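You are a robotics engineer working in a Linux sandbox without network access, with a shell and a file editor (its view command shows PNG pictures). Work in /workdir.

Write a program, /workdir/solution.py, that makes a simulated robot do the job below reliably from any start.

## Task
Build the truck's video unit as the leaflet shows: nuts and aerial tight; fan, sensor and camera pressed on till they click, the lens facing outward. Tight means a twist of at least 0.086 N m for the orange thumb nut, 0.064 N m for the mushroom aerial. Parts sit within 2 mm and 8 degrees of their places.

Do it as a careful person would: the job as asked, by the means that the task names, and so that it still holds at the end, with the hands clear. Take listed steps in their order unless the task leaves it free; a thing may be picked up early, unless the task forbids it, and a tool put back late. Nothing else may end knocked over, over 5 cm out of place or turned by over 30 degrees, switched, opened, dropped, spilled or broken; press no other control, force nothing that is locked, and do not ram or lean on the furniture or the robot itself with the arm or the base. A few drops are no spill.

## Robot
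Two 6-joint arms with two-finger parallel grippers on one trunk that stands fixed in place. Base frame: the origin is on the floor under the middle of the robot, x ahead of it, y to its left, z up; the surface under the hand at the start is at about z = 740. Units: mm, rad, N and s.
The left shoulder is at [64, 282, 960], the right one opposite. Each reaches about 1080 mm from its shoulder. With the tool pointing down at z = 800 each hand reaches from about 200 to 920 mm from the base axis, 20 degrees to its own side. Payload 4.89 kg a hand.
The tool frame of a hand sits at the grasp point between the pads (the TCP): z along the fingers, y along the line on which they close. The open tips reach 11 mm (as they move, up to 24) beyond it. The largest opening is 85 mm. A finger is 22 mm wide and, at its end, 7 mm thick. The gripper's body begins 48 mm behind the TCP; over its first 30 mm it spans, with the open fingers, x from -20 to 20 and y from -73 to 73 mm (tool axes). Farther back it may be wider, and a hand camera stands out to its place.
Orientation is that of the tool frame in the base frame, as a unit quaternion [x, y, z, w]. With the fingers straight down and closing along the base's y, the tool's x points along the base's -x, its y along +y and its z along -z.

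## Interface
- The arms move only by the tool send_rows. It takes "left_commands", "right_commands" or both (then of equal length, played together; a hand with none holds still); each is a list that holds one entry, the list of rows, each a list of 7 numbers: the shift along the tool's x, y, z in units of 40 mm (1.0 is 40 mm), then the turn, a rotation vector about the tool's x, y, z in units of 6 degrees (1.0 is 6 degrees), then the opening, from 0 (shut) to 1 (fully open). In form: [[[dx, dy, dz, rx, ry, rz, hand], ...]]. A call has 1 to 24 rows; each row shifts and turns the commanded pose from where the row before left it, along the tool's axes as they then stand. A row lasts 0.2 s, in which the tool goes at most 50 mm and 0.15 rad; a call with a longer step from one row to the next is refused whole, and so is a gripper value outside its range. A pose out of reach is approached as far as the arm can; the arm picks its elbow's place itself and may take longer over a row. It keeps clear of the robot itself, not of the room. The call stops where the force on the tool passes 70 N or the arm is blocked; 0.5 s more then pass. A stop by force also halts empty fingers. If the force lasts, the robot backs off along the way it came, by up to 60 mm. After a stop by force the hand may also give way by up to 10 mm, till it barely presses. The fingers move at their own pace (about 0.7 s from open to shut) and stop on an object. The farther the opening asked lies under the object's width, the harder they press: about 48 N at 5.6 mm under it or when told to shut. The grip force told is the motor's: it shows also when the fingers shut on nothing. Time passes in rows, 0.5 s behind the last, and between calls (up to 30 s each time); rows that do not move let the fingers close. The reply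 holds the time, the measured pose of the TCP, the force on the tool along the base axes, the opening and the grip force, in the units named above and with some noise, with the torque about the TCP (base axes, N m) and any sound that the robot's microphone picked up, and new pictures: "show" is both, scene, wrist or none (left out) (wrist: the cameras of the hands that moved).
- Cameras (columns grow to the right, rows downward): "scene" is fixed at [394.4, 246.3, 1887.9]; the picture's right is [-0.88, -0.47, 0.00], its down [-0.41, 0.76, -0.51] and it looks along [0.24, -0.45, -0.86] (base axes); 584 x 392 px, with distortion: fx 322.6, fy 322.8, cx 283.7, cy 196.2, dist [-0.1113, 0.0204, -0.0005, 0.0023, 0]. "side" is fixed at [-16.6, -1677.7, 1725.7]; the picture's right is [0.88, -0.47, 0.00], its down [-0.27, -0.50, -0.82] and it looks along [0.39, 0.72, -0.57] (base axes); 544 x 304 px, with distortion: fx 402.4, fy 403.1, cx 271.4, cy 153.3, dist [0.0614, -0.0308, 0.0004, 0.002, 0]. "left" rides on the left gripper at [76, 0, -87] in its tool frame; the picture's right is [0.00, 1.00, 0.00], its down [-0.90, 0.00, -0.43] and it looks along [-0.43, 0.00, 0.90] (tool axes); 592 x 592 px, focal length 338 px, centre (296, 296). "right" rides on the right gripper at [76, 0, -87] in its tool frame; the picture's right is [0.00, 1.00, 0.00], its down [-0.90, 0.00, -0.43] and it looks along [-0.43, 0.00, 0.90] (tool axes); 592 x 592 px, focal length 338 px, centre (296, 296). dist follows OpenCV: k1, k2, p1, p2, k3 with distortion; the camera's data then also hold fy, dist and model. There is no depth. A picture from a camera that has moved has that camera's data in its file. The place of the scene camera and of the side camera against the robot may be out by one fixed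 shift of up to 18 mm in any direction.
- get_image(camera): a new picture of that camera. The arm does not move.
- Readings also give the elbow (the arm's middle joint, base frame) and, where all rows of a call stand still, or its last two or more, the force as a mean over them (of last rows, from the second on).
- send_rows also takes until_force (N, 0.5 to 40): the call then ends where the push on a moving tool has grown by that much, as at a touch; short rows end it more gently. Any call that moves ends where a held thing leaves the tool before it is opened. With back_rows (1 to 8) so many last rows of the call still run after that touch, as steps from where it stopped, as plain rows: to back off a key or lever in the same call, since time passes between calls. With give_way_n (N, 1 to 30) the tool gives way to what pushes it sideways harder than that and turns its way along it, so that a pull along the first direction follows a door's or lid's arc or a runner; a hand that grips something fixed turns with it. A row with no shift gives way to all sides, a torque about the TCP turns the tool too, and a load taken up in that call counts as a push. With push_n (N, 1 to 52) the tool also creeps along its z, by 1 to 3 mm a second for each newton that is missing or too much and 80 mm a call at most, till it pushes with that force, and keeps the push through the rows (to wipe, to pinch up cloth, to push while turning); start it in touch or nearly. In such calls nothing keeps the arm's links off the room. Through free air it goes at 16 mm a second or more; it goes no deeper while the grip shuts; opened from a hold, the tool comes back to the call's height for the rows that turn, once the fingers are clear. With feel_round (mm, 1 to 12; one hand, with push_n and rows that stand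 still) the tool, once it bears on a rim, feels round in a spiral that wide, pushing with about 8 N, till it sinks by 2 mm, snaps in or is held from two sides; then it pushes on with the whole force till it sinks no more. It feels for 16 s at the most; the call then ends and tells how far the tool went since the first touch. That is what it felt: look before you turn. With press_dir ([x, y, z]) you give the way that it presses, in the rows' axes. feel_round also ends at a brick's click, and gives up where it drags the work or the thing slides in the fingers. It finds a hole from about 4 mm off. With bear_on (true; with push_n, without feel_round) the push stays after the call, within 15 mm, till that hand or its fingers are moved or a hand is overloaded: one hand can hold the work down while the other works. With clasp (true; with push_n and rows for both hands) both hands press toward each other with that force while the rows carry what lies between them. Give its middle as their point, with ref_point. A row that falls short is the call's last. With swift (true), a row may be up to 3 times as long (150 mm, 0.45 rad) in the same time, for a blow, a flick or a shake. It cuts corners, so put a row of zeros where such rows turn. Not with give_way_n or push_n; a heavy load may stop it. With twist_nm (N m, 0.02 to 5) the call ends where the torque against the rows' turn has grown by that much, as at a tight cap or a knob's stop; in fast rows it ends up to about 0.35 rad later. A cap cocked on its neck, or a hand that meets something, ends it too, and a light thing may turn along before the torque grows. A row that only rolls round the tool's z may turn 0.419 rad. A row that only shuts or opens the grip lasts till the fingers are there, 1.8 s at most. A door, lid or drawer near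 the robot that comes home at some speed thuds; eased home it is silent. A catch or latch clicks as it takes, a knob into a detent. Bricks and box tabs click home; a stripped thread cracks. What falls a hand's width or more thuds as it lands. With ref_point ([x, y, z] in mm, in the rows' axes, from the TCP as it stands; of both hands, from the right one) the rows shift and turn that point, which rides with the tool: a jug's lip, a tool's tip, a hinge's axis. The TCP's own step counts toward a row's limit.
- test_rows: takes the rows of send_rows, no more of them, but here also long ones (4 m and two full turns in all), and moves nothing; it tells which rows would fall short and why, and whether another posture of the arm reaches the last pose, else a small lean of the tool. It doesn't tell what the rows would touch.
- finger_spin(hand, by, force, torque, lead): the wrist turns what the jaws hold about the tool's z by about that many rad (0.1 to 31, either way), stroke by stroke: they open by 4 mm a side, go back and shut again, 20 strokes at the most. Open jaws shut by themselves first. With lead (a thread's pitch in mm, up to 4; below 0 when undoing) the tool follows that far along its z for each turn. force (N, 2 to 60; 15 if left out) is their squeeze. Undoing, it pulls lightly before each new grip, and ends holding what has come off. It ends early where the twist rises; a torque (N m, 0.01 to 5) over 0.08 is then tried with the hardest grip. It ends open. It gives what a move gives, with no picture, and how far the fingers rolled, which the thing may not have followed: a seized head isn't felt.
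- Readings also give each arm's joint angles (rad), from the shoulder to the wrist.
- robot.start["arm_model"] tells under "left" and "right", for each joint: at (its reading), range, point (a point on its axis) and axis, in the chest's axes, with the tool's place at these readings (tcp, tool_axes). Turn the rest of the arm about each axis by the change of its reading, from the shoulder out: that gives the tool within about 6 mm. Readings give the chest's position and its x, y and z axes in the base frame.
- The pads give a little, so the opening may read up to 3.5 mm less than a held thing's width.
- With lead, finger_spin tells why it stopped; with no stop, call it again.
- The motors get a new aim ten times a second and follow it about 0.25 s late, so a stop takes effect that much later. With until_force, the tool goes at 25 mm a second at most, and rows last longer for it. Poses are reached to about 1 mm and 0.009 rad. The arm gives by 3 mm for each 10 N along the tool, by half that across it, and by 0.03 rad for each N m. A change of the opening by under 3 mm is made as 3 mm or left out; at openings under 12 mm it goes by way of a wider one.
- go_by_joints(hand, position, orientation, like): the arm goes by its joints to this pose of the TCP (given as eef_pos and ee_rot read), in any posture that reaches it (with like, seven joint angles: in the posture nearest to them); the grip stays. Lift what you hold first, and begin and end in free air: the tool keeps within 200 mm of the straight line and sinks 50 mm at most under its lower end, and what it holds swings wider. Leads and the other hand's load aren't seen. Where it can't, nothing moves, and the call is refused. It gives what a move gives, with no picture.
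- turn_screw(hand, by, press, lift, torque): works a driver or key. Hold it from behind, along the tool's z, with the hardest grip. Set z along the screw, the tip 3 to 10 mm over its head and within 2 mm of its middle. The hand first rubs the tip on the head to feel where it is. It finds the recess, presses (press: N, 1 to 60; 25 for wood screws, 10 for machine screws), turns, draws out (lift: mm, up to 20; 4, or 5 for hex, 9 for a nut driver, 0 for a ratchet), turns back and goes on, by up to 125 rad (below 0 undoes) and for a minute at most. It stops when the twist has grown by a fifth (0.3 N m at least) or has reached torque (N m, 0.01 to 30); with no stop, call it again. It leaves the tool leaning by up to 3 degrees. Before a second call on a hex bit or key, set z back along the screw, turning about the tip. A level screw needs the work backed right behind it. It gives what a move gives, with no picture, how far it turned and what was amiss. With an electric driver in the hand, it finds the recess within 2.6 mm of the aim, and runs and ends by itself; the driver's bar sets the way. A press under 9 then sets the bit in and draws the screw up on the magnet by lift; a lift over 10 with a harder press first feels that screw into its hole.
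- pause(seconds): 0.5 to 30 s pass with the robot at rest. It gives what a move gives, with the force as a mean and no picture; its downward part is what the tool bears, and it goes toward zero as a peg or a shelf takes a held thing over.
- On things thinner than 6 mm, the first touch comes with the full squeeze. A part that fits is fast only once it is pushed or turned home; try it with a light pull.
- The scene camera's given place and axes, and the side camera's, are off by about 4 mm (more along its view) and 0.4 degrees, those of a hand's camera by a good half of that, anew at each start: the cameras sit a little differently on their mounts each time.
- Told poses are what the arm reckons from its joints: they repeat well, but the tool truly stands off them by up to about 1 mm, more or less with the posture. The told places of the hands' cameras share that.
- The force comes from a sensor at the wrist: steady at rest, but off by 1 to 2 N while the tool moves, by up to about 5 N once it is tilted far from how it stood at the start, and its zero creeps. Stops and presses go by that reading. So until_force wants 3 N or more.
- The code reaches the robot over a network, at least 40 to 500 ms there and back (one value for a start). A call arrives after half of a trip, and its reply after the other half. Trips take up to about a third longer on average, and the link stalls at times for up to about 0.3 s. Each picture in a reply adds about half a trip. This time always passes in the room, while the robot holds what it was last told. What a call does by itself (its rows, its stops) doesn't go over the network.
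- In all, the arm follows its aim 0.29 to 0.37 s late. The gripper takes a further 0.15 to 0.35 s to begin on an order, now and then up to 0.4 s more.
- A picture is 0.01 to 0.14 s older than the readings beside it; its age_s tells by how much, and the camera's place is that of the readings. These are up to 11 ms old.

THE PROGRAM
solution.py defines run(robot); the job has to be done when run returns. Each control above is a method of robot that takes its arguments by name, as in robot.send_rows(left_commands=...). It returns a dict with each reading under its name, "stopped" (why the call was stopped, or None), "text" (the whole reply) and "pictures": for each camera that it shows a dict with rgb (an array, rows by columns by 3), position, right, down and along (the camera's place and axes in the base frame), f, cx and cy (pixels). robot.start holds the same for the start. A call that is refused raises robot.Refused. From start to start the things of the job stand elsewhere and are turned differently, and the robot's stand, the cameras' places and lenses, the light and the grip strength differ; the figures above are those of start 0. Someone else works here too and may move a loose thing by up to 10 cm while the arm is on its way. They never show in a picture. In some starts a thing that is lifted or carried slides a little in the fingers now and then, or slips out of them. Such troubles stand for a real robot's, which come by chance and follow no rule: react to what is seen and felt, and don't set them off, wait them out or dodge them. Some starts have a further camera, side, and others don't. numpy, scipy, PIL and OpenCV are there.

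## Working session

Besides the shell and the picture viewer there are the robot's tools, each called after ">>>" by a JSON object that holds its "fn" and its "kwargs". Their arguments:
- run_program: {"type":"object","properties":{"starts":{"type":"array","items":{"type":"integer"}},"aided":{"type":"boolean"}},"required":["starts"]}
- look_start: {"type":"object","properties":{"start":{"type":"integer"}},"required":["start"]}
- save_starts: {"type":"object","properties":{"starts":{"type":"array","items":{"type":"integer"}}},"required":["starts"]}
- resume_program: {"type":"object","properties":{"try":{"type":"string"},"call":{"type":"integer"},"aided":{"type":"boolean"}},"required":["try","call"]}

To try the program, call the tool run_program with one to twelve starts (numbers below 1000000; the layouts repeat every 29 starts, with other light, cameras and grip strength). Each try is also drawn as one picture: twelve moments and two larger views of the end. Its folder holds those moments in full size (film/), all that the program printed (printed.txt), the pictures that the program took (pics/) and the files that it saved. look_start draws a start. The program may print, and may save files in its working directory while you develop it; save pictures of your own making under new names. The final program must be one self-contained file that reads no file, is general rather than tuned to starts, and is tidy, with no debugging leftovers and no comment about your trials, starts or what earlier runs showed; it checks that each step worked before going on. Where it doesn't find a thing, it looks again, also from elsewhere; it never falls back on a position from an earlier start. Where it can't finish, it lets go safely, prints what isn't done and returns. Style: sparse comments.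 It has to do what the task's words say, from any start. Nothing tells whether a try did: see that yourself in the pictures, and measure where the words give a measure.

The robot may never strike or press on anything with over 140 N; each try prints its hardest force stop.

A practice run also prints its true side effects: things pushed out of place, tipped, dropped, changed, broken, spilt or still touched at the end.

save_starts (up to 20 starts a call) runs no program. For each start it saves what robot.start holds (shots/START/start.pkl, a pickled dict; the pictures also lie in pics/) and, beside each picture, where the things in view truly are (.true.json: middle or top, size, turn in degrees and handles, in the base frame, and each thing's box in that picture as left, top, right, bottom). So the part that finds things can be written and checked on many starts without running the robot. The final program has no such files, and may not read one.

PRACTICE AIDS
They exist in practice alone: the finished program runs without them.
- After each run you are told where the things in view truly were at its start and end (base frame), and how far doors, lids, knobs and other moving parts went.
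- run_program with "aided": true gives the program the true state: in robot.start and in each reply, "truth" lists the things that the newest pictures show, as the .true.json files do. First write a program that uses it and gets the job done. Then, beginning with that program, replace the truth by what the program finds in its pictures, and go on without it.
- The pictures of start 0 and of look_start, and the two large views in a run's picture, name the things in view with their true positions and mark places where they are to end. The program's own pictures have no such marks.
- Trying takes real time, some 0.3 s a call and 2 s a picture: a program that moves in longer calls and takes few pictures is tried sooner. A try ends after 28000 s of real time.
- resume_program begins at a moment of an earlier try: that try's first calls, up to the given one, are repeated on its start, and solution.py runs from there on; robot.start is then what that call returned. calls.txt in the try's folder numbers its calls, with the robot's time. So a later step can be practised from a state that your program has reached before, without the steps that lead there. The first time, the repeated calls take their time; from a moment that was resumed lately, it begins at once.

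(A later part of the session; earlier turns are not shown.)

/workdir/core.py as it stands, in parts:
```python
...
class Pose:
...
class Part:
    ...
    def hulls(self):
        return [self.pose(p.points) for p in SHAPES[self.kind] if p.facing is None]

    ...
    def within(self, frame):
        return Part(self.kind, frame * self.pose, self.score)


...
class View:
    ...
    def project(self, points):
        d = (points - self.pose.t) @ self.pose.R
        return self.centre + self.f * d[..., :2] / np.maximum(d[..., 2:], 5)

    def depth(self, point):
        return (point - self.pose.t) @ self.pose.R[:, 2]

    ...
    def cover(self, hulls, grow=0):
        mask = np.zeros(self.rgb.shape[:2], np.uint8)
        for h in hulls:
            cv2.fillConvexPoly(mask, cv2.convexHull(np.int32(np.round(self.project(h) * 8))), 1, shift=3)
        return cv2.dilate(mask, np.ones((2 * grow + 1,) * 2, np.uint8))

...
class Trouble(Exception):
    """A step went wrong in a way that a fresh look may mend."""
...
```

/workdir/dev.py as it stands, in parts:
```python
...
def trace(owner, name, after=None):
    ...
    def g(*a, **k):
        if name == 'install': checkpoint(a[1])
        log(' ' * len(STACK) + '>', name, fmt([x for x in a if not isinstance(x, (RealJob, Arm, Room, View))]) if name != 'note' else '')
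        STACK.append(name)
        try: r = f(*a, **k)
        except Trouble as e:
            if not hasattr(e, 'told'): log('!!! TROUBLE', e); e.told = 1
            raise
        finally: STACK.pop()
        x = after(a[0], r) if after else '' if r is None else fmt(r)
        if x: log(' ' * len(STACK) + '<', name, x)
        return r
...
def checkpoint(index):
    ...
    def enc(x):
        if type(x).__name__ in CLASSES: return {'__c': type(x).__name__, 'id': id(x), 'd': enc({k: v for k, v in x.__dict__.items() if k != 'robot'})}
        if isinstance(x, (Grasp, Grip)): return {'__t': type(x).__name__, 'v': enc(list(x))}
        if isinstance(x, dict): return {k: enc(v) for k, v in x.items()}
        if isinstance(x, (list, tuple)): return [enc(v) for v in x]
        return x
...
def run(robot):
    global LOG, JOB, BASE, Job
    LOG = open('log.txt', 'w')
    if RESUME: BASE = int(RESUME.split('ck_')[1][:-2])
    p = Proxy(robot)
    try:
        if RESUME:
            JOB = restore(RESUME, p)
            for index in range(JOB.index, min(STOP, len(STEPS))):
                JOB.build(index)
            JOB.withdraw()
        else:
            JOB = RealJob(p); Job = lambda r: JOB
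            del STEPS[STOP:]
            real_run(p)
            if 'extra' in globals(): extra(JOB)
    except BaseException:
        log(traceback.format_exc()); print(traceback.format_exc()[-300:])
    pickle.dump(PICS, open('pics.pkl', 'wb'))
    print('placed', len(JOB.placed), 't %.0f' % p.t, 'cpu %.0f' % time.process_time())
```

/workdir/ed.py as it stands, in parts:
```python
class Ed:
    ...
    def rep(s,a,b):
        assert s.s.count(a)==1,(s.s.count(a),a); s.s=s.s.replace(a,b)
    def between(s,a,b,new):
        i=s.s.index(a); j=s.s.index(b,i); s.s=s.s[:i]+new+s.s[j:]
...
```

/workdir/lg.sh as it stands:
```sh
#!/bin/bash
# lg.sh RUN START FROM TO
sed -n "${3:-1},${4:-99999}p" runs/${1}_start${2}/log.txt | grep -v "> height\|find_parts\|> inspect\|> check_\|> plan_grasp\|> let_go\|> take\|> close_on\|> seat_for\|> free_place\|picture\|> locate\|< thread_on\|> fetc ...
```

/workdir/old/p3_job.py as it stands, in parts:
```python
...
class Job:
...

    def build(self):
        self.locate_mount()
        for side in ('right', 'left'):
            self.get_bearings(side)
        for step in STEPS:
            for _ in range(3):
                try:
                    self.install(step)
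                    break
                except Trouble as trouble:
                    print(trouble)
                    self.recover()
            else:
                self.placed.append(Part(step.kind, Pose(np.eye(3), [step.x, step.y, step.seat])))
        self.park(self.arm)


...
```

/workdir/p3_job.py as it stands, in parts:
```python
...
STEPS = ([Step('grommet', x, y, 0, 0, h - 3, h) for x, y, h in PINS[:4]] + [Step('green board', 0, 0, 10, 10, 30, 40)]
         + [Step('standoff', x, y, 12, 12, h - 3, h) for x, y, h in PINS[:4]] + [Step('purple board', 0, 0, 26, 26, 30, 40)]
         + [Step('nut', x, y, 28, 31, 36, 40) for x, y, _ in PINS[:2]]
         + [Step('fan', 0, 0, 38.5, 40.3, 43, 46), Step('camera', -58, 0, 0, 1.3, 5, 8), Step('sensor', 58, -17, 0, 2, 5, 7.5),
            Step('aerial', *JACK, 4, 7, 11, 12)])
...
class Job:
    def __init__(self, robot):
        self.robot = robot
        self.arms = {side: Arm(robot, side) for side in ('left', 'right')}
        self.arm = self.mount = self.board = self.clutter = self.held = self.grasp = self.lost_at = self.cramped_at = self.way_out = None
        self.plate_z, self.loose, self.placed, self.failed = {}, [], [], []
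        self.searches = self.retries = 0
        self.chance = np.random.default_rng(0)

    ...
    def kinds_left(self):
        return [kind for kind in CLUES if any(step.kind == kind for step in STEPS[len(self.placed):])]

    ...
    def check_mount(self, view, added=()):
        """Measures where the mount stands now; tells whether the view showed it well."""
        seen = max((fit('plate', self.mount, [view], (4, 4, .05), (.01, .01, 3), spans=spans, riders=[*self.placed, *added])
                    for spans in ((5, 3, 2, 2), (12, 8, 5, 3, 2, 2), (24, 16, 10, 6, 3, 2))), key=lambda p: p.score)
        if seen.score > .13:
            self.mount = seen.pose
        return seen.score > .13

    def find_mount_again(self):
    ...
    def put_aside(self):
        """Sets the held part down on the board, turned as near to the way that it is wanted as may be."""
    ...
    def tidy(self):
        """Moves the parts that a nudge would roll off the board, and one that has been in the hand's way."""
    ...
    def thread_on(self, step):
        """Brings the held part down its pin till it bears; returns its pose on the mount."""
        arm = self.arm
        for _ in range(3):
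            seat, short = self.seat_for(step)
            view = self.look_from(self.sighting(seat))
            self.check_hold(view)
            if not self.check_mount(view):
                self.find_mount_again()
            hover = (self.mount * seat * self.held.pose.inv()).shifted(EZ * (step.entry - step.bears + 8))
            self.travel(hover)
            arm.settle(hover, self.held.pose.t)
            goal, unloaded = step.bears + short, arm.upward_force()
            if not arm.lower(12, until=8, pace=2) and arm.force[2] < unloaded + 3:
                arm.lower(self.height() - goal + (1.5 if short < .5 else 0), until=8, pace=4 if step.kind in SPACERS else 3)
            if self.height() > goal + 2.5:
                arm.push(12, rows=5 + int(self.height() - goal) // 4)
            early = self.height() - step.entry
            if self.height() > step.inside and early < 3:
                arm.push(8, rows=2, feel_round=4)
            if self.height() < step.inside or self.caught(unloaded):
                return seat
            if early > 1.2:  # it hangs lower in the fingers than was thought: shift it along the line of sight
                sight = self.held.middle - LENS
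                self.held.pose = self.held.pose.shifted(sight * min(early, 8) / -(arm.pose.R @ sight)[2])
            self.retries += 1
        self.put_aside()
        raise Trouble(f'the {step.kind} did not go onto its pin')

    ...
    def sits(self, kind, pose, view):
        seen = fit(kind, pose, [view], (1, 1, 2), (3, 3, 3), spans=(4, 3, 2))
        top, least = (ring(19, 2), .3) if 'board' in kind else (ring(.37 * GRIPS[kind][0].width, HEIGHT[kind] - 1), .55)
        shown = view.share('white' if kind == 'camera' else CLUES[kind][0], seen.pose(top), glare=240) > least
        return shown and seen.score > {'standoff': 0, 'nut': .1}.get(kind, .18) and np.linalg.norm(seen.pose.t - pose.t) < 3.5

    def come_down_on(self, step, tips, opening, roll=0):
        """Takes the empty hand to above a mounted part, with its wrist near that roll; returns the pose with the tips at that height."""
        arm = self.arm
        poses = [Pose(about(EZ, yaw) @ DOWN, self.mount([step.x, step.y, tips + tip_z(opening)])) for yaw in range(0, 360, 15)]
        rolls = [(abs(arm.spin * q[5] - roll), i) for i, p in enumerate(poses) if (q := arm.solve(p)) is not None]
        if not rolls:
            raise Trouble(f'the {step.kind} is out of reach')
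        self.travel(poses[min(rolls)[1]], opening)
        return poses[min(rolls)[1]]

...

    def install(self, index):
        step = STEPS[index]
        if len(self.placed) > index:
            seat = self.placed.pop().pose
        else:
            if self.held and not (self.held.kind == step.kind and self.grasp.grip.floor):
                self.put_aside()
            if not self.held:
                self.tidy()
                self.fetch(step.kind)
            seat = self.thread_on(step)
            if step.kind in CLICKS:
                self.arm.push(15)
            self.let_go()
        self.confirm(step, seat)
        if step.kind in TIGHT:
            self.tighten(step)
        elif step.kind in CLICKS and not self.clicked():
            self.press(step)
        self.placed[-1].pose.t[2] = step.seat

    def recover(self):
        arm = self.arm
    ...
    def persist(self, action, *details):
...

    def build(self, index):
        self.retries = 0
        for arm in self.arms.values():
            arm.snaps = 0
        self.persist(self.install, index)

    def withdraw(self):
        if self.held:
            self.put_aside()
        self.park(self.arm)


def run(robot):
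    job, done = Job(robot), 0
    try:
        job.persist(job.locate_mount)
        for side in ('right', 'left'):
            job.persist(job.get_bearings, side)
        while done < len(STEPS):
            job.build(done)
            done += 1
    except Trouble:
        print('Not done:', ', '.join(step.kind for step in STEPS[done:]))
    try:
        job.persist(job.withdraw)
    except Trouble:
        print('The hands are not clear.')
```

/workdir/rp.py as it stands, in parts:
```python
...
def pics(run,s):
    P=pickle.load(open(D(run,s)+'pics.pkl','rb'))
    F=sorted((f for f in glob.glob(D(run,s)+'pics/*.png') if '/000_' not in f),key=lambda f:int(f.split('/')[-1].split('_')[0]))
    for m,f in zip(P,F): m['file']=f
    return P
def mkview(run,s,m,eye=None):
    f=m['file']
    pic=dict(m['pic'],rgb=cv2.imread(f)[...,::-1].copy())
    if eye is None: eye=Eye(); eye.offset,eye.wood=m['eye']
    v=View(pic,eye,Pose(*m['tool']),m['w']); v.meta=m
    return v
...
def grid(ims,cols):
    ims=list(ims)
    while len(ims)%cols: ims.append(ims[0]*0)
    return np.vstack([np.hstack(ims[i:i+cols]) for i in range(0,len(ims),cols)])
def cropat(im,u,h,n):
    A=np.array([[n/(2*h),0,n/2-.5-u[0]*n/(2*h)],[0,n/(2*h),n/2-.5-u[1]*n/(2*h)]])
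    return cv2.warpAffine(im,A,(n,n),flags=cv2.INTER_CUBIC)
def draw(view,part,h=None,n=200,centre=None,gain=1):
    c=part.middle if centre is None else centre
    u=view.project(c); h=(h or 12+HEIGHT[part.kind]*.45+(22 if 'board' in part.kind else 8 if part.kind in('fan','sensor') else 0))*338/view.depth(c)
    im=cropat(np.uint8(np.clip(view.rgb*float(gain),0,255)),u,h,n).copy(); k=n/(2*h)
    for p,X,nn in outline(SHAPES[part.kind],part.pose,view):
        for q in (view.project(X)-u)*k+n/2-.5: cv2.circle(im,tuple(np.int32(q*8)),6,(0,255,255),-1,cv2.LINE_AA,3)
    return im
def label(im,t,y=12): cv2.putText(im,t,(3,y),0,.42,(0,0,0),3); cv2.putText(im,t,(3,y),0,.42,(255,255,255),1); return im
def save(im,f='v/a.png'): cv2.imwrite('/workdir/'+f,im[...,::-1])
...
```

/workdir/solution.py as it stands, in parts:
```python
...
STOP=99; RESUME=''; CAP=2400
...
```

```bash
cd /workdir; W=200 ./lg.sh 019 78 505 665 | grep -v "^> note\|^< inspect" | uniq
```

```text
#276 t365.2 right=1 -> [736.0, 74.1, 819.3] F[-0.7, -0.2, -0.3] w9.5 
#278 t368.3 right=6 until_force=8 -> [736.0, 74.3, 806.7] F[-0.8, -0.1, 0.7] w9.5 
< height 29.39
#279 t370.0 right=5 until_force=8 -> [735.8, 74.3, 788.7] F[-1.4, -0.6, 3.3] w9.5 
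< height 11.39
#280 t371.4 right=1 -> [735.9, 74.3, 787.6] F[-1.1, 0.0, 0.6] w16.5 
> confirm [Step('standoff', -20, 20, 12, 12, 30.299999999999997, 33.3), P(-20.0 20.0 12.0|z[0. 0. 1.] h80)]
#281 t372.6 right=2 -> [735.5, 74.3, 830.3] F[-0.4, 0.0, 0.0] w16.5 
#282 t374.4 right=2 -> [736.8, 60.8, 832.4] F[-0.5, 0.4, 0.8] w85.1 
< check_mount P(715.7 54.6 751.1|z[-0. 0. 1.] h-90) yaw -90.31 True
> sits [standoff, P(735.8 74.5 763.1|z[-0. 0. 1.] h-10)]
< sits True
CHECKPOINT call 284 step 8 t376 cpu 24
> install [8]
#285 t376.7 right=1 -> [736.6, 61.0, 837.3] F[-0.7, 0.2, 0.7] w85.1 
#286 t379.7 right=11 -> [903.3, -176.2, 850.3] F[-1.1, 0.2, 0.2] w85.1 
#289 t382.0 right=2 -> [836.2, -146.6, 847.0] F[-0.4, 0.1, 0.0] w85.1 
< note [<fan 830.4 -69.5 750.5 ax[ 0.36 -0.01 0.93] s0.40 low739.6>, <sensor 752.8 -149.6 753.1 ax[0. 0. 1.] s0.41 low746.1>, <standoff 834.7 -175.6 745.1 ax[ 1. 0.06 -0. ] s0.30 low740.1>]
< locate <standoff 834.7 -175.6 745.1 ax[ 1. 0.06 -0. ] s0.30 low740.1> truth [835.0, -176.0, 745.0] tilt 90 yaw 95.0
< plan_grasp G(P(841.7 -175.8 765.9|z[-0. 0.03 -1. ] h-176) w10 cost21.6 risk10.1)
#292 t387.8 right=1 -> [842.5, -179.3, 856.2] F[-0.8, 0.8, 0.2] w17.1 
#293 t391.2 right=16 until_force=5 -> [842.8, -176.8, 798.6] F[-0.5, 0.3, 0.4] w17.1 stopped in row 14 (right hand): TOUCH
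!!! TROUBLE the hand met something near the standoff
> recover []
#294 t392.8 right=3 -> [841.4, -178.6, 855.5] F[-0.4, 0.2, -0.1] w17.1 
#295 t393.7 right=1 -> [841.4, -178.5, 856.0] F[-0.2, 0.2, -0.5] w17.1 
CHECKPOINT call 295 step 8 t394 cpu 27
> install [8]
> search [standoff]
#296 t394.7 right=1 -> [841.6, -178.7, 858.9] F[-1.0, -0.1, 0.1] w17.1 
#297 t396.6 right=2 -> [832.6, -221.4, 894.1] F[-0.7, 0.3, 0.1] w85.1 
#300 t399.1 right=3 -> [845.1, -131.0, 890.9] F[-0.7, -0.1, 0.5] w85.1 
< note [<fan 830.4 -70.6 751.4 ax[0.36 0.04 0.93] s0.36 low740.5>, <sensor 752.6 -149.9 753.1 ax[-0. 0. 1.] s0.24 low746.1>, <standoff 835.3 -176.0 745.1 ax[ 1. 0.06 -0. ] s0.32 low740.1>]
#303 t406.1 right=6 -> [872.7, -128.1, 845.9] F[-1.0, -0.4, 1.1] w85.1 
#306 t408.5 right=2 -> [803.3, -154.9, 846.0] F[-0.7, 0.3, 0.3] w85.1 
< note [<fan 830.4 -69.8 750.7 ax[0.37 0.01 0.93] s0.40 low739.7>, <sensor 753.0 -149.4 753.1 ax[ 0. -0. 1.] s0.29 low746.1>, <standoff 834.7 -175.5 745.1 ax[1. 0.09 0. ] s0.25 low740.1>]
< locate <standoff 834.7 -175.5 745.1 ax[1. 0.09 0. ] s0.25 low740.1> truth [835.0, -176.0, 745.0] tilt 90 yaw 95.0
< plan_grasp G(P(838.5 -174.0 767.5|z[ 0.14 -0.04 -0.99] h-175) w10 cost33.2 risk6.3)
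#309 t412.8 right=6 -> [825.2, -171.0, 857.7] F[-0.9, 0.3, -0.2] w17.1 
#310 t416.7 right=16 until_force=5 -> [835.6, -173.8, 781.6] F[-0.3, 0.8, 1.7] w17.1 
#311 t417.7 right=1 -> [835.6, -173.8, 781.5] F[-0.6, 0.9, 2.1] w17.1 
#312 t418.6 right=1 -> [836.9, -173.5, 781.2] F[-1.2, 0.0, 1.2] w17.1 
#313 t420.2 right=5 until_force=4 -> [837.6, -173.7, 774.4] F[-0.7, 0.1, -0.8] w17.1 stopped in row 5 (right hand): TOUCH
!!! TROUBLE the fingers met something over the standoff
> recover []
#314 t422.0 right=5 -> [825.6, -171.1, 857.6] F[-0.7, -0.3, 0.8] w17.1 
#315 t423.0 right=1 -> [825.8, -171.0, 857.5] F[-0.8, -0.1, 0.5] w17.1 
CHECKPOINT call 315 step 8 t423 cpu 32
> install [8]
> search [standoff]
#316 t424.9 right=2 -> [831.0, -219.9, 891.4] F[-0.7, 0.8, 1.0] w84.8 
#319 t427.5 right=3 -> [846.1, -129.7, 891.2] F[-1.1, 0.3, 0.6] w84.8 
< note [<fan 830.5 -70.4 751.2 ax[0.37 0.03 0.93] s0.41 low740.1>, <sensor 753.0 -149.7 753.1 ax[0. 0. 1.] s0.25 low746.1>, <camera 910.1 -74.7 760.8 ax[-0.44 -0.25 0.86] s0.19 low741.8>, <camera 967.
#322 t437.6 right=6 -> [873.3, -127.7, 845.9] F[-1.0, -0.3, 0.8] w84.8 
#325 t440.0 right=2 -> [804.1, -155.1, 846.0] F[-0.8, 0.1, -0.1] w84.8 
< note [<fan 830.4 -69.6 750.6 ax[ 0.37 -0. 0.93] s0.43 low739.5>, <sensor 753.0 -149.4 753.1 ax[ 0. -0. 1.] s0.27 low746.1>, <standoff 835.0 -175.4 745.1 ax[ 1. 0.1 -0. ] s0.24 low740.1>]
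< locate <standoff 835.0 -175.4 745.1 ax[ 1. 0.1 -0. ] s0.24 low740.1> truth [835.0, -176.0, 745.0] tilt 90 yaw 95.0
< plan_grasp G(P(841.7 -171.8 767.3|z[ 0.01 -0.13 -0.99] h-174) w10 cost33.0 risk2.7)
#328 t444.5 right=6 -> [841.2, -159.9, 857.4] F[-0.3, 0.2, 0.4] w16.5 
#329 t448.5 right=16 until_force=5 -> [841.6, -169.8, 781.3] F[-1.1, 0.0, 0.9] w16.5 
#330 t449.5 right=1 -> [841.5, -169.6, 781.3] F[-0.6, 0.2, 0.8] w16.5 
#331 t451.2 right=5 until_force=4 -> [842.4, -171.8, 767.1] F[-0.6, 0.4, 1.2] w16.5 
#332 t452.8 right=1 -> [842.3, -171.8, 767.1] F[-0.6, 0.2, 1.2] w9.5 
< close_on <standoff 7.6 0.0 22.2 ax[-1. -0. 0.] s0.00 low17.2>
#333 t454.6 right=5 -> [840.9, -159.8, 857.5] F[-0.9, 0.1, 0.4] w9.5 
> slant []
< free_place P(783.9 -80.7 751.1|z[-1. 0. -0.] h-90)
> set_down [P(783.9 -80.7 751.1|z[-1. 0. -0.] h-90)]
#334 t456.0 right=3 -> [784.3, -81.0, 834.5] F[-0.5, 0.0, 0.1] w9.5 
< check_hold <standoff 7.4 0.5 22.2 ax[ 1. 0. -0.] s0.36 low17.2>
#337 t458.4 right=2 -> [784.2, -81.5, 785.6] F[-0.5, -0.1, 0.6] w9.5 
#338 t460.4 right=7 until_force=3 -> [784.1, -81.7, 773.2] F[-0.5, -0.1, 1.2] w9.5 stopped in row 7 (right hand): TOUCH
#339 t462.4 right=1 -> [784.1, -81.7, 773.2] F[-0.9, 0.0, 0.4] w17.1 
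< set_down <standoff 776.6 -81.2 751.1 ax[-1. -0. 0.] s1.00 low746.1>
#340 t463.4 right=1 -> [784.2, -81.7, 776.3] F[-0.6, 0.0, 0.6] w17.1 
#341 t465.2 right=5 -> [768.2, -81.0, 775.7] F[0.9, -0.1, 1.8] w17.1 
#342 t466.1 right=1 until_force=4 -> [768.1, -80.9, 772.9] F[0.5, 0.2, 0.7] w17.1 
#343 t467.7 right=1 -> [768.1, -80.8, 772.9] F[0.5, 0.0, 1.0] w10.1 
< close_on <standoff 7.5 0.0 22.2 ax[ 0.77 0. -0.64] s0.00 low13.9>
> thread_on [Step('standoff', 20, -20, 12, 12, 30.299999999999997, 33.3)]
< seat_for [P(20.0 -20.0 12.0|z[0. 0. 1.] h10), 3.68]
#344 t469.1 right=3 -> [768.0, -80.7, 834.2] F[0.1, -0.5, 0.7] w10.1 
#345 t474.1 right=21 -> [715.3, -26.2, 830.9] F[-1.8, -1.2, 0.6] w10.1 
< check_hold <standoff 8.2 0.2 22.2 ax[ 0.77 0. -0.64] s0.29 low13.9>
< check_mount P(714.8 54.5 751.1|z[-0. 0. 1.] h-90) yaw -89.86 True
#348 t476.3 right=1 -> [694.8, 11.7, 831.0] F[-1.9, -1.5, 0.2] w10.1 
#349 t477.3 right=1 -> [694.6, 11.7, 807.3] F[-1.9, -0.9, 0.9] w10.1 
#351 t480.3 right=6 until_force=8 -> [694.9, 12.2, 795.6] F[-1.5, -1.4, 0.8] w10.1 
< height 29.68
#352 t481.9 right=4 until_force=8 -> [695.1, 12.1, 781.8] F[-2.1, -1.1, 0.5] w10.1 
< height 15.88
#353 t483.3 right=1 -> [695.0, 12.1, 781.7] F[-2.0, -0.6, 0.1] w16.8 
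> confirm [Step('standoff', 20, -20, 12, 12, 30.299999999999997, 33.3), P(20.0 -20.0 12.0|z[0. 0. 1.] h10)]
#354 t484.4 right=2 -> [694.3, 12.5, 831.3] F[-2.2, -1.5, 0.1] w16.8 
#355 t486.7 right=7 -> [694.6, 21.6, 833.4] F[-0.1, -0.2, 0.3] w84.8 
< check_mount P(714.8 54.5 751.1|z[-0. 0. 1.] h-90) yaw -90.07 True
```

```bash
cd /workdir; cat > a1.py <<'E'
from rp import *
P=pics('019',78)
ims=[]
for m in P:
    if 284<=m['n']<=347:
        v=mkview('019',78,m)
        u=v.project(np.array([730,75,765.]))
        print(m['n'],u,[(t['name'],t['centre']) for t in m['truth'] if 'standoff' in t['name'] or 'mount' in t['name']])
        if -50<u[0]<640 and -50<u[1]<640:
            ims.append(label(cropat(v.rgb,u,70*338/v.depth(np.array([730,75,765.])),330).copy(),str(m['n'])))
save(grid(ims,4))
E
python a1.py
```

```text
284 [280.41 272.02] [('brass standoff', [695.0, 74.0, 770.0]), ('brass standoff', [736.0, 34.0, 770.0]), ('brass standoff', [736.0, 74.0, 770.0]), ('brass standoff', [835.0, -176.0, 745.0])]
288 [1052.82 -202.25] [('brass standoff', [695.0, 74.0, 770.0]), ('brass standoff', [736.0, 34.0, 770.0]), ('brass standoff', [835.0, -176.0, 745.0])]
291 [839.23  44.89] [('brass standoff', [695.0, 74.0, 770.0]), ('brass standoff', [736.0, 34.0, 770.0]), ('brass standoff', [835.0, -176.0, 745.0])]
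299 [847.64  73.69] [('brass standoff', [695.0, 74.0, 770.0]), ('brass standoff', [736.0, 34.0, 770.0]), ('brass standoff', [835.0, -176.0, 745.0])]
302 [698.44  44.29] [('brass standoff', [695.0, 74.0, 770.0]), ('brass standoff', [736.0, 34.0, 770.0]), ('brass standoff', [835.0, -176.0, 745.0])]
305 [706.32 351.87] [('brass standoff', [695.0, 74.0, 770.0]), ('brass standoff', [736.0, 34.0, 770.0]), ('brass standoff', [835.0, -176.0, 745.0])]
308 [609.74 434.87] [('brass standoff', [695.0, 74.0, 770.0]), ('brass standoff', [736.0, 34.0, 770.0]), ('brass standoff', [835.0, -176.0, 745.0])]
318 [845.72  81.26] [('brass standoff', [695.0, 74.0, 770.0]), ('brass standoff', [736.0, 34.0, 770.0]), ('brass standoff', [835.0, -176.0, 745.0])]
321 [695.66  45.49] [('brass standoff', [695.0, 74.0, 770.0]), ('brass standoff', [736.0, 34.0, 770.0]), ('brass standoff', [835.0, -176.0, 745.0])]
324 [706.02 351.86] [('brass standoff', [695.0, 74.0, 770.0]), ('brass standoff', [736.0, 34.0, 770.0]), ('brass standoff', [835.0, -176.0, 745.0])]
327 [610.2  436.07] [('brass standoff', [695.0, 74.0, 770.0]), ('brass standoff', [736.0, 34.0, 770.0]), ('brass standoff', [835.0, -176.0, 745.0])]
336 [650.54 185.48] [('brass standoff', [695.0, 74.0, 770.0]), ('brass standoff', [736.0, 34.0, 770.0]), ('brass standoff', [776.0, -81.0, 812.0]), ('roof mount', [716.0, 54.0, 768.0])]
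347 [318.45 240.83] [('brass standoff', [695.0, 75.0, 770.0]), ('brass standoff', [735.0, 35.0, 770.0]), ('brass standoff', [719.0, 105.0, 756.0]), ('brass standoff', [715.0, -4.0, 823.0]), ('roof mount', [715.0, 54.0, 768.0])]
```

View /workdir/v/a.png

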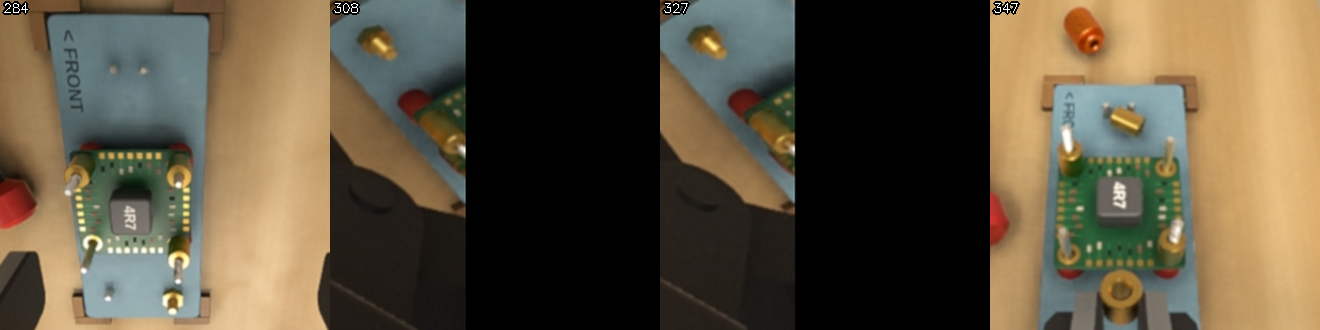

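```bash
cd /workdir; cat > a1.py <<'E'
from rp import *
import sys, collections
stat=collections.Counter(); ims=[]
for run in sys.argv[1:]:
  for d in sorted(glob.glob(f'runs/{run}_start*')):
    s=int(d.split('start')[1])
    for m in pics(run,s):
        if m['ctx'][-1:]!=['thread_on'] or not m['placed'] or len(m['placed'])>10 or 'file' not in m: continue
        job=object.__new__(Job); job.mount=Pose(*m['mount']); job.placed=[Part(k,Pose(R,t)) for k,R,t in m['placed']]
        v=mkview(run,s,m)
        held=Part(m['held'][0],Pose(*m['held'][1:]))
        v.hidden=v.hidden|v.cover(held.within(v.tool).hulls(),6)
        job.check_mount(v)
        k=job.placed[-1].kind
        for p in job.placed:
            if p.kind==k:
                ok=job.sits(k,job.mount*p.pose,v)
                stat[held.kind,k,bool(ok)]+=1
                if not ok and held.kind!=k:
                    print(run,s,m['n'],held.kind,k,p.pose.t)
                    ims.append(label(draw(v,p.within(job.mount),h=45),'%s %d %d'%(run,s,m['n'])))
        n=len(job.placed)
        while STEPS[n].kind==k:
            st=STEPS[n]; n+=1
            ok=job.sits(k,job.mount*Pose(np.eye(3),[st.x,st.y,st.seat]),v); stat['EMPTY',k,bool(ok)]+=1
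for k in sorted(stat): print(k,stat[k])
if ims: save(grid(ims[:32],8))
E
time python a1.py 018 019
```

```text
018 71 433 nut purple board [ 0.  0. 26.]
018 72 446 nut purple board [ 0.  0. 26.]
018 75 338 nut purple board [ 0.  0. 26.]
019 70 410 nut purple board [ 0.  0. 26.]
019 78 372 purple board standoff [-20.  20.  12.]
019 78 410 nut purple board [ 0.  0. 26.]
('EMPTY', 'grommet', False) 144
('EMPTY', 'standoff', False) 135
('EMPTY', 'standoff', True) 2
('green board', 'grommet', True) 92
('grommet', 'grommet', True) 144
('nut', 'purple board', False) 5
('nut', 'purple board', True) 17
('purple board', 'standoff', False) 1
('purple board', 'standoff', True) 87
('standoff', 'green board', True) 23
('standoff', 'standoff', False) 2
('standoff', 'standoff', True) 133
real	0m19.421s
user	0m18.798s
sys	0m0.144s
```

View /workdir/v/a.png

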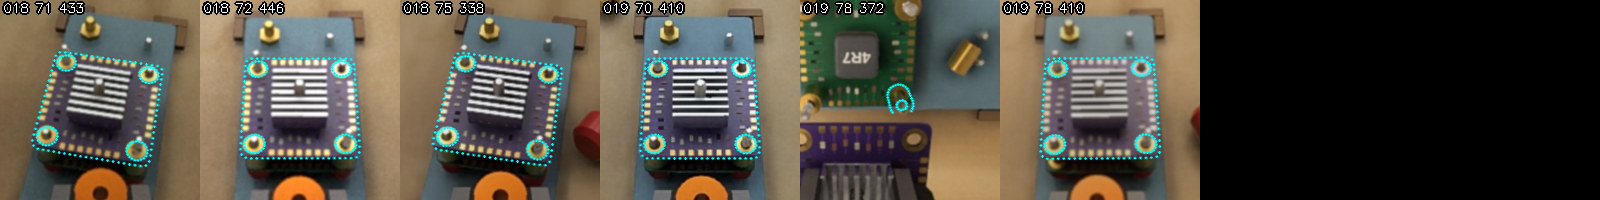

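```bash
cd /workdir; cat ed.py; cat build.sh; cat > e1.py <<'E'
from ed import Ed
e=Ed('p3_job.py')
e.rep("""        self.plate_z, self.loose, self.placed, self.failed = {}, [], [], []
        self.searches = self.retries = 0
""","""        self.steps, self.plate_z, self.loose, self.placed, self.failed, self.doubted = list(STEPS), {}, [], [], [], []
        self.done = self.searches = self.retries = 0
""")
e.rep("for step in STEPS[len(self.placed):])]","for step in self.steps[len(self.placed):])]")
e.rep("""                self.find_mount_again()
            hover =""","""                self.find_mount_again()
            if 'board' in step.kind:
                self.check_spacers(view)
            hover =""")
e.rep("""    def come_down_on(self""","""    def check_spacers(self, view):
        \"\"\"Looks at the four spacers that a board is about to cover; the step of one that doesn't show is taken up again.\"\"\"
        for i in range(self.done - 4, self.done):
            step = self.steps[i]
            if step not in self.doubted and not self.sits(step.kind, self.mount * self.placed[i].pose, view):
                self.doubted.append(step)
                self.done -= 1
                self.steps.insert(self.done, self.steps.pop(i))
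                self.placed.append(self.placed.pop(i))
                raise Trouble(f'a {step.kind} no longer shows on its stud')

    def come_down_on(self""")
e.between("    def install(self, index):","            if not self.held:\n                self.tidy()","""    def install(self):
        step = self.steps[self.done]
        if self.held and not (self.held.kind == step.kind and self.grasp.grip.floor):
            self.put_aside()
        if len(self.placed) > self.done:
            seat = self.placed.pop().pose
        else:
""")
e.rep("""        self.placed[-1].pose.t[2] = step.seat
""","""        self.placed[-1].pose.t[2] = step.seat
        self.done += 1
""")
e.between("    def build(self, index):","    def withdraw","""    def build(self):
        while self.done < len(self.steps):
            self.retries = 0
            for arm in self.arms.values():
                arm.snaps = 0
            self.persist(self.install)

""")
e.rep("    job, done = Job(robot), 0\n","    job = Job(robot)\n")
e.rep("""        while done < len(STEPS):
            job.build(done)
            done += 1
""","""        job.build()
""")
e.rep("for step in STEPS[done:]))","for step in job.steps[job.done:]))")
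e.save()
e=Ed('dev.py')
e.rep("if name == 'install': checkpoint(a[1])","if name == 'install': checkpoint(a[0].done)")
e.rep("""            for index in range(JOB.index, min(STOP, len(STEPS))):
                JOB.build(index)
""","""            del JOB.steps[STOP:]
            JOB.build()
""")
e.rep("            del STEPS[STOP:]\n","            del JOB.steps[STOP:]\n")
e.rep("if isinstance(x, (Grasp, Grip)):","if isinstance(x, (Grasp, Grip, Step)):")
e.save()
E
python e1.py; sed -n '/def install/,$p' p3_job.py
```

```text
class Ed:
    def __init__(s,f): s.f=f; s.s=open(f).read()
    def rep(s,a,b):
        assert s.s.count(a)==1,(s.s.count(a),a); s.s=s.s.replace(a,b)
    def between(s,a,b,new):
        i=s.s.index(a); j=s.s.index(b,i); s.s=s.s[:i]+new+s.s[j:]
    def save(s): open(s.f,'w').write(s.s)
#!/bin/bash
# [CAP=s] [EXTRA=file] build.sh [STOP] [RESUME]   |  build.sh final
cd /workdir
cat p1_vision.py p2_arm.py p3_job.py > core.py
if [ "$1" = final ]; then cp core.py solution.py; exit; fi
{ cat core.py; echo "STOP=${1:-99}; RESUME='${2}'; CAP=${CAP:-2200}"; [ -n "$EXTRA" ] && cat $EXTRA; cat dev.py; } > solution.py
python -c "import ast;ast.parse(open('solution.py').read())"
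    def install(self):
        step = self.steps[self.done]
        if self.held and not (self.held.kind == step.kind and self.grasp.grip.floor):
            self.put_aside()
        if len(self.placed) > self.done:
            seat = self.placed.pop().pose
        else:
            if not self.held:
                self.tidy()
                self.fetch(step.kind)
            seat = self.thread_on(step)
            if step.kind in CLICKS:
                self.arm.push(15)
            self.let_go()
        self.confirm(step, seat)
        if step.kind in TIGHT:
            self.tighten(step)
        elif step.kind in CLICKS and not self.clicked():
            self.press(step)
        self.placed[-1].pose.t[2] = step.seat
        self.done += 1

    def recover(self):
        arm = self.arm
        self.retries += 1
        if not arm.holds:
            self.held, self.lost_at = None, arm.pose(EZ * 24) if self.lost_at is None else self.lost_at
            if arm.grip == 0:
                arm.jaws(arm.opening + SPARE)
        self.back_out()
        arm.move(self.aloft(arm.aim), pace=20)

    def persist(self, action, *details):
        for attempt in range(TRIES):
            try:
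                if attempt and self.mount:
                    self.recover()
                return action(*details)
            except (Trouble, self.robot.Refused) as trouble:
                print(f'{trouble}{"; trying again" if attempt < TRIES - 1 else ""}')
        raise Trouble('no try is left')

    def build(self):
        while self.done < len(self.steps):
            self.retries = 0
            for arm in self.arms.values():
                arm.snaps = 0
            self.persist(self.install)

    def withdraw(self):
        if self.held:
            self.put_aside()
        self.park(self.arm)


def run(robot):
    job = Job(robot)
    try:
        job.persist(job.locate_mount)
        for side in ('right', 'left'):
            job.persist(job.get_bearings, side)
        job.build()
    except Trouble:
        print('Not done:', ', '.join(step.kind for step in job.steps[job.done:]))
    try:
        job.persist(job.withdraw)
    except Trouble:
        print('The hands are not clear.')
```

```bash
cd /workdir; CAP=2400 ./build.sh 99; python -m pyflakes core.py 2>&1 | head
```

```text
python3.13: No module named pyflakes
```

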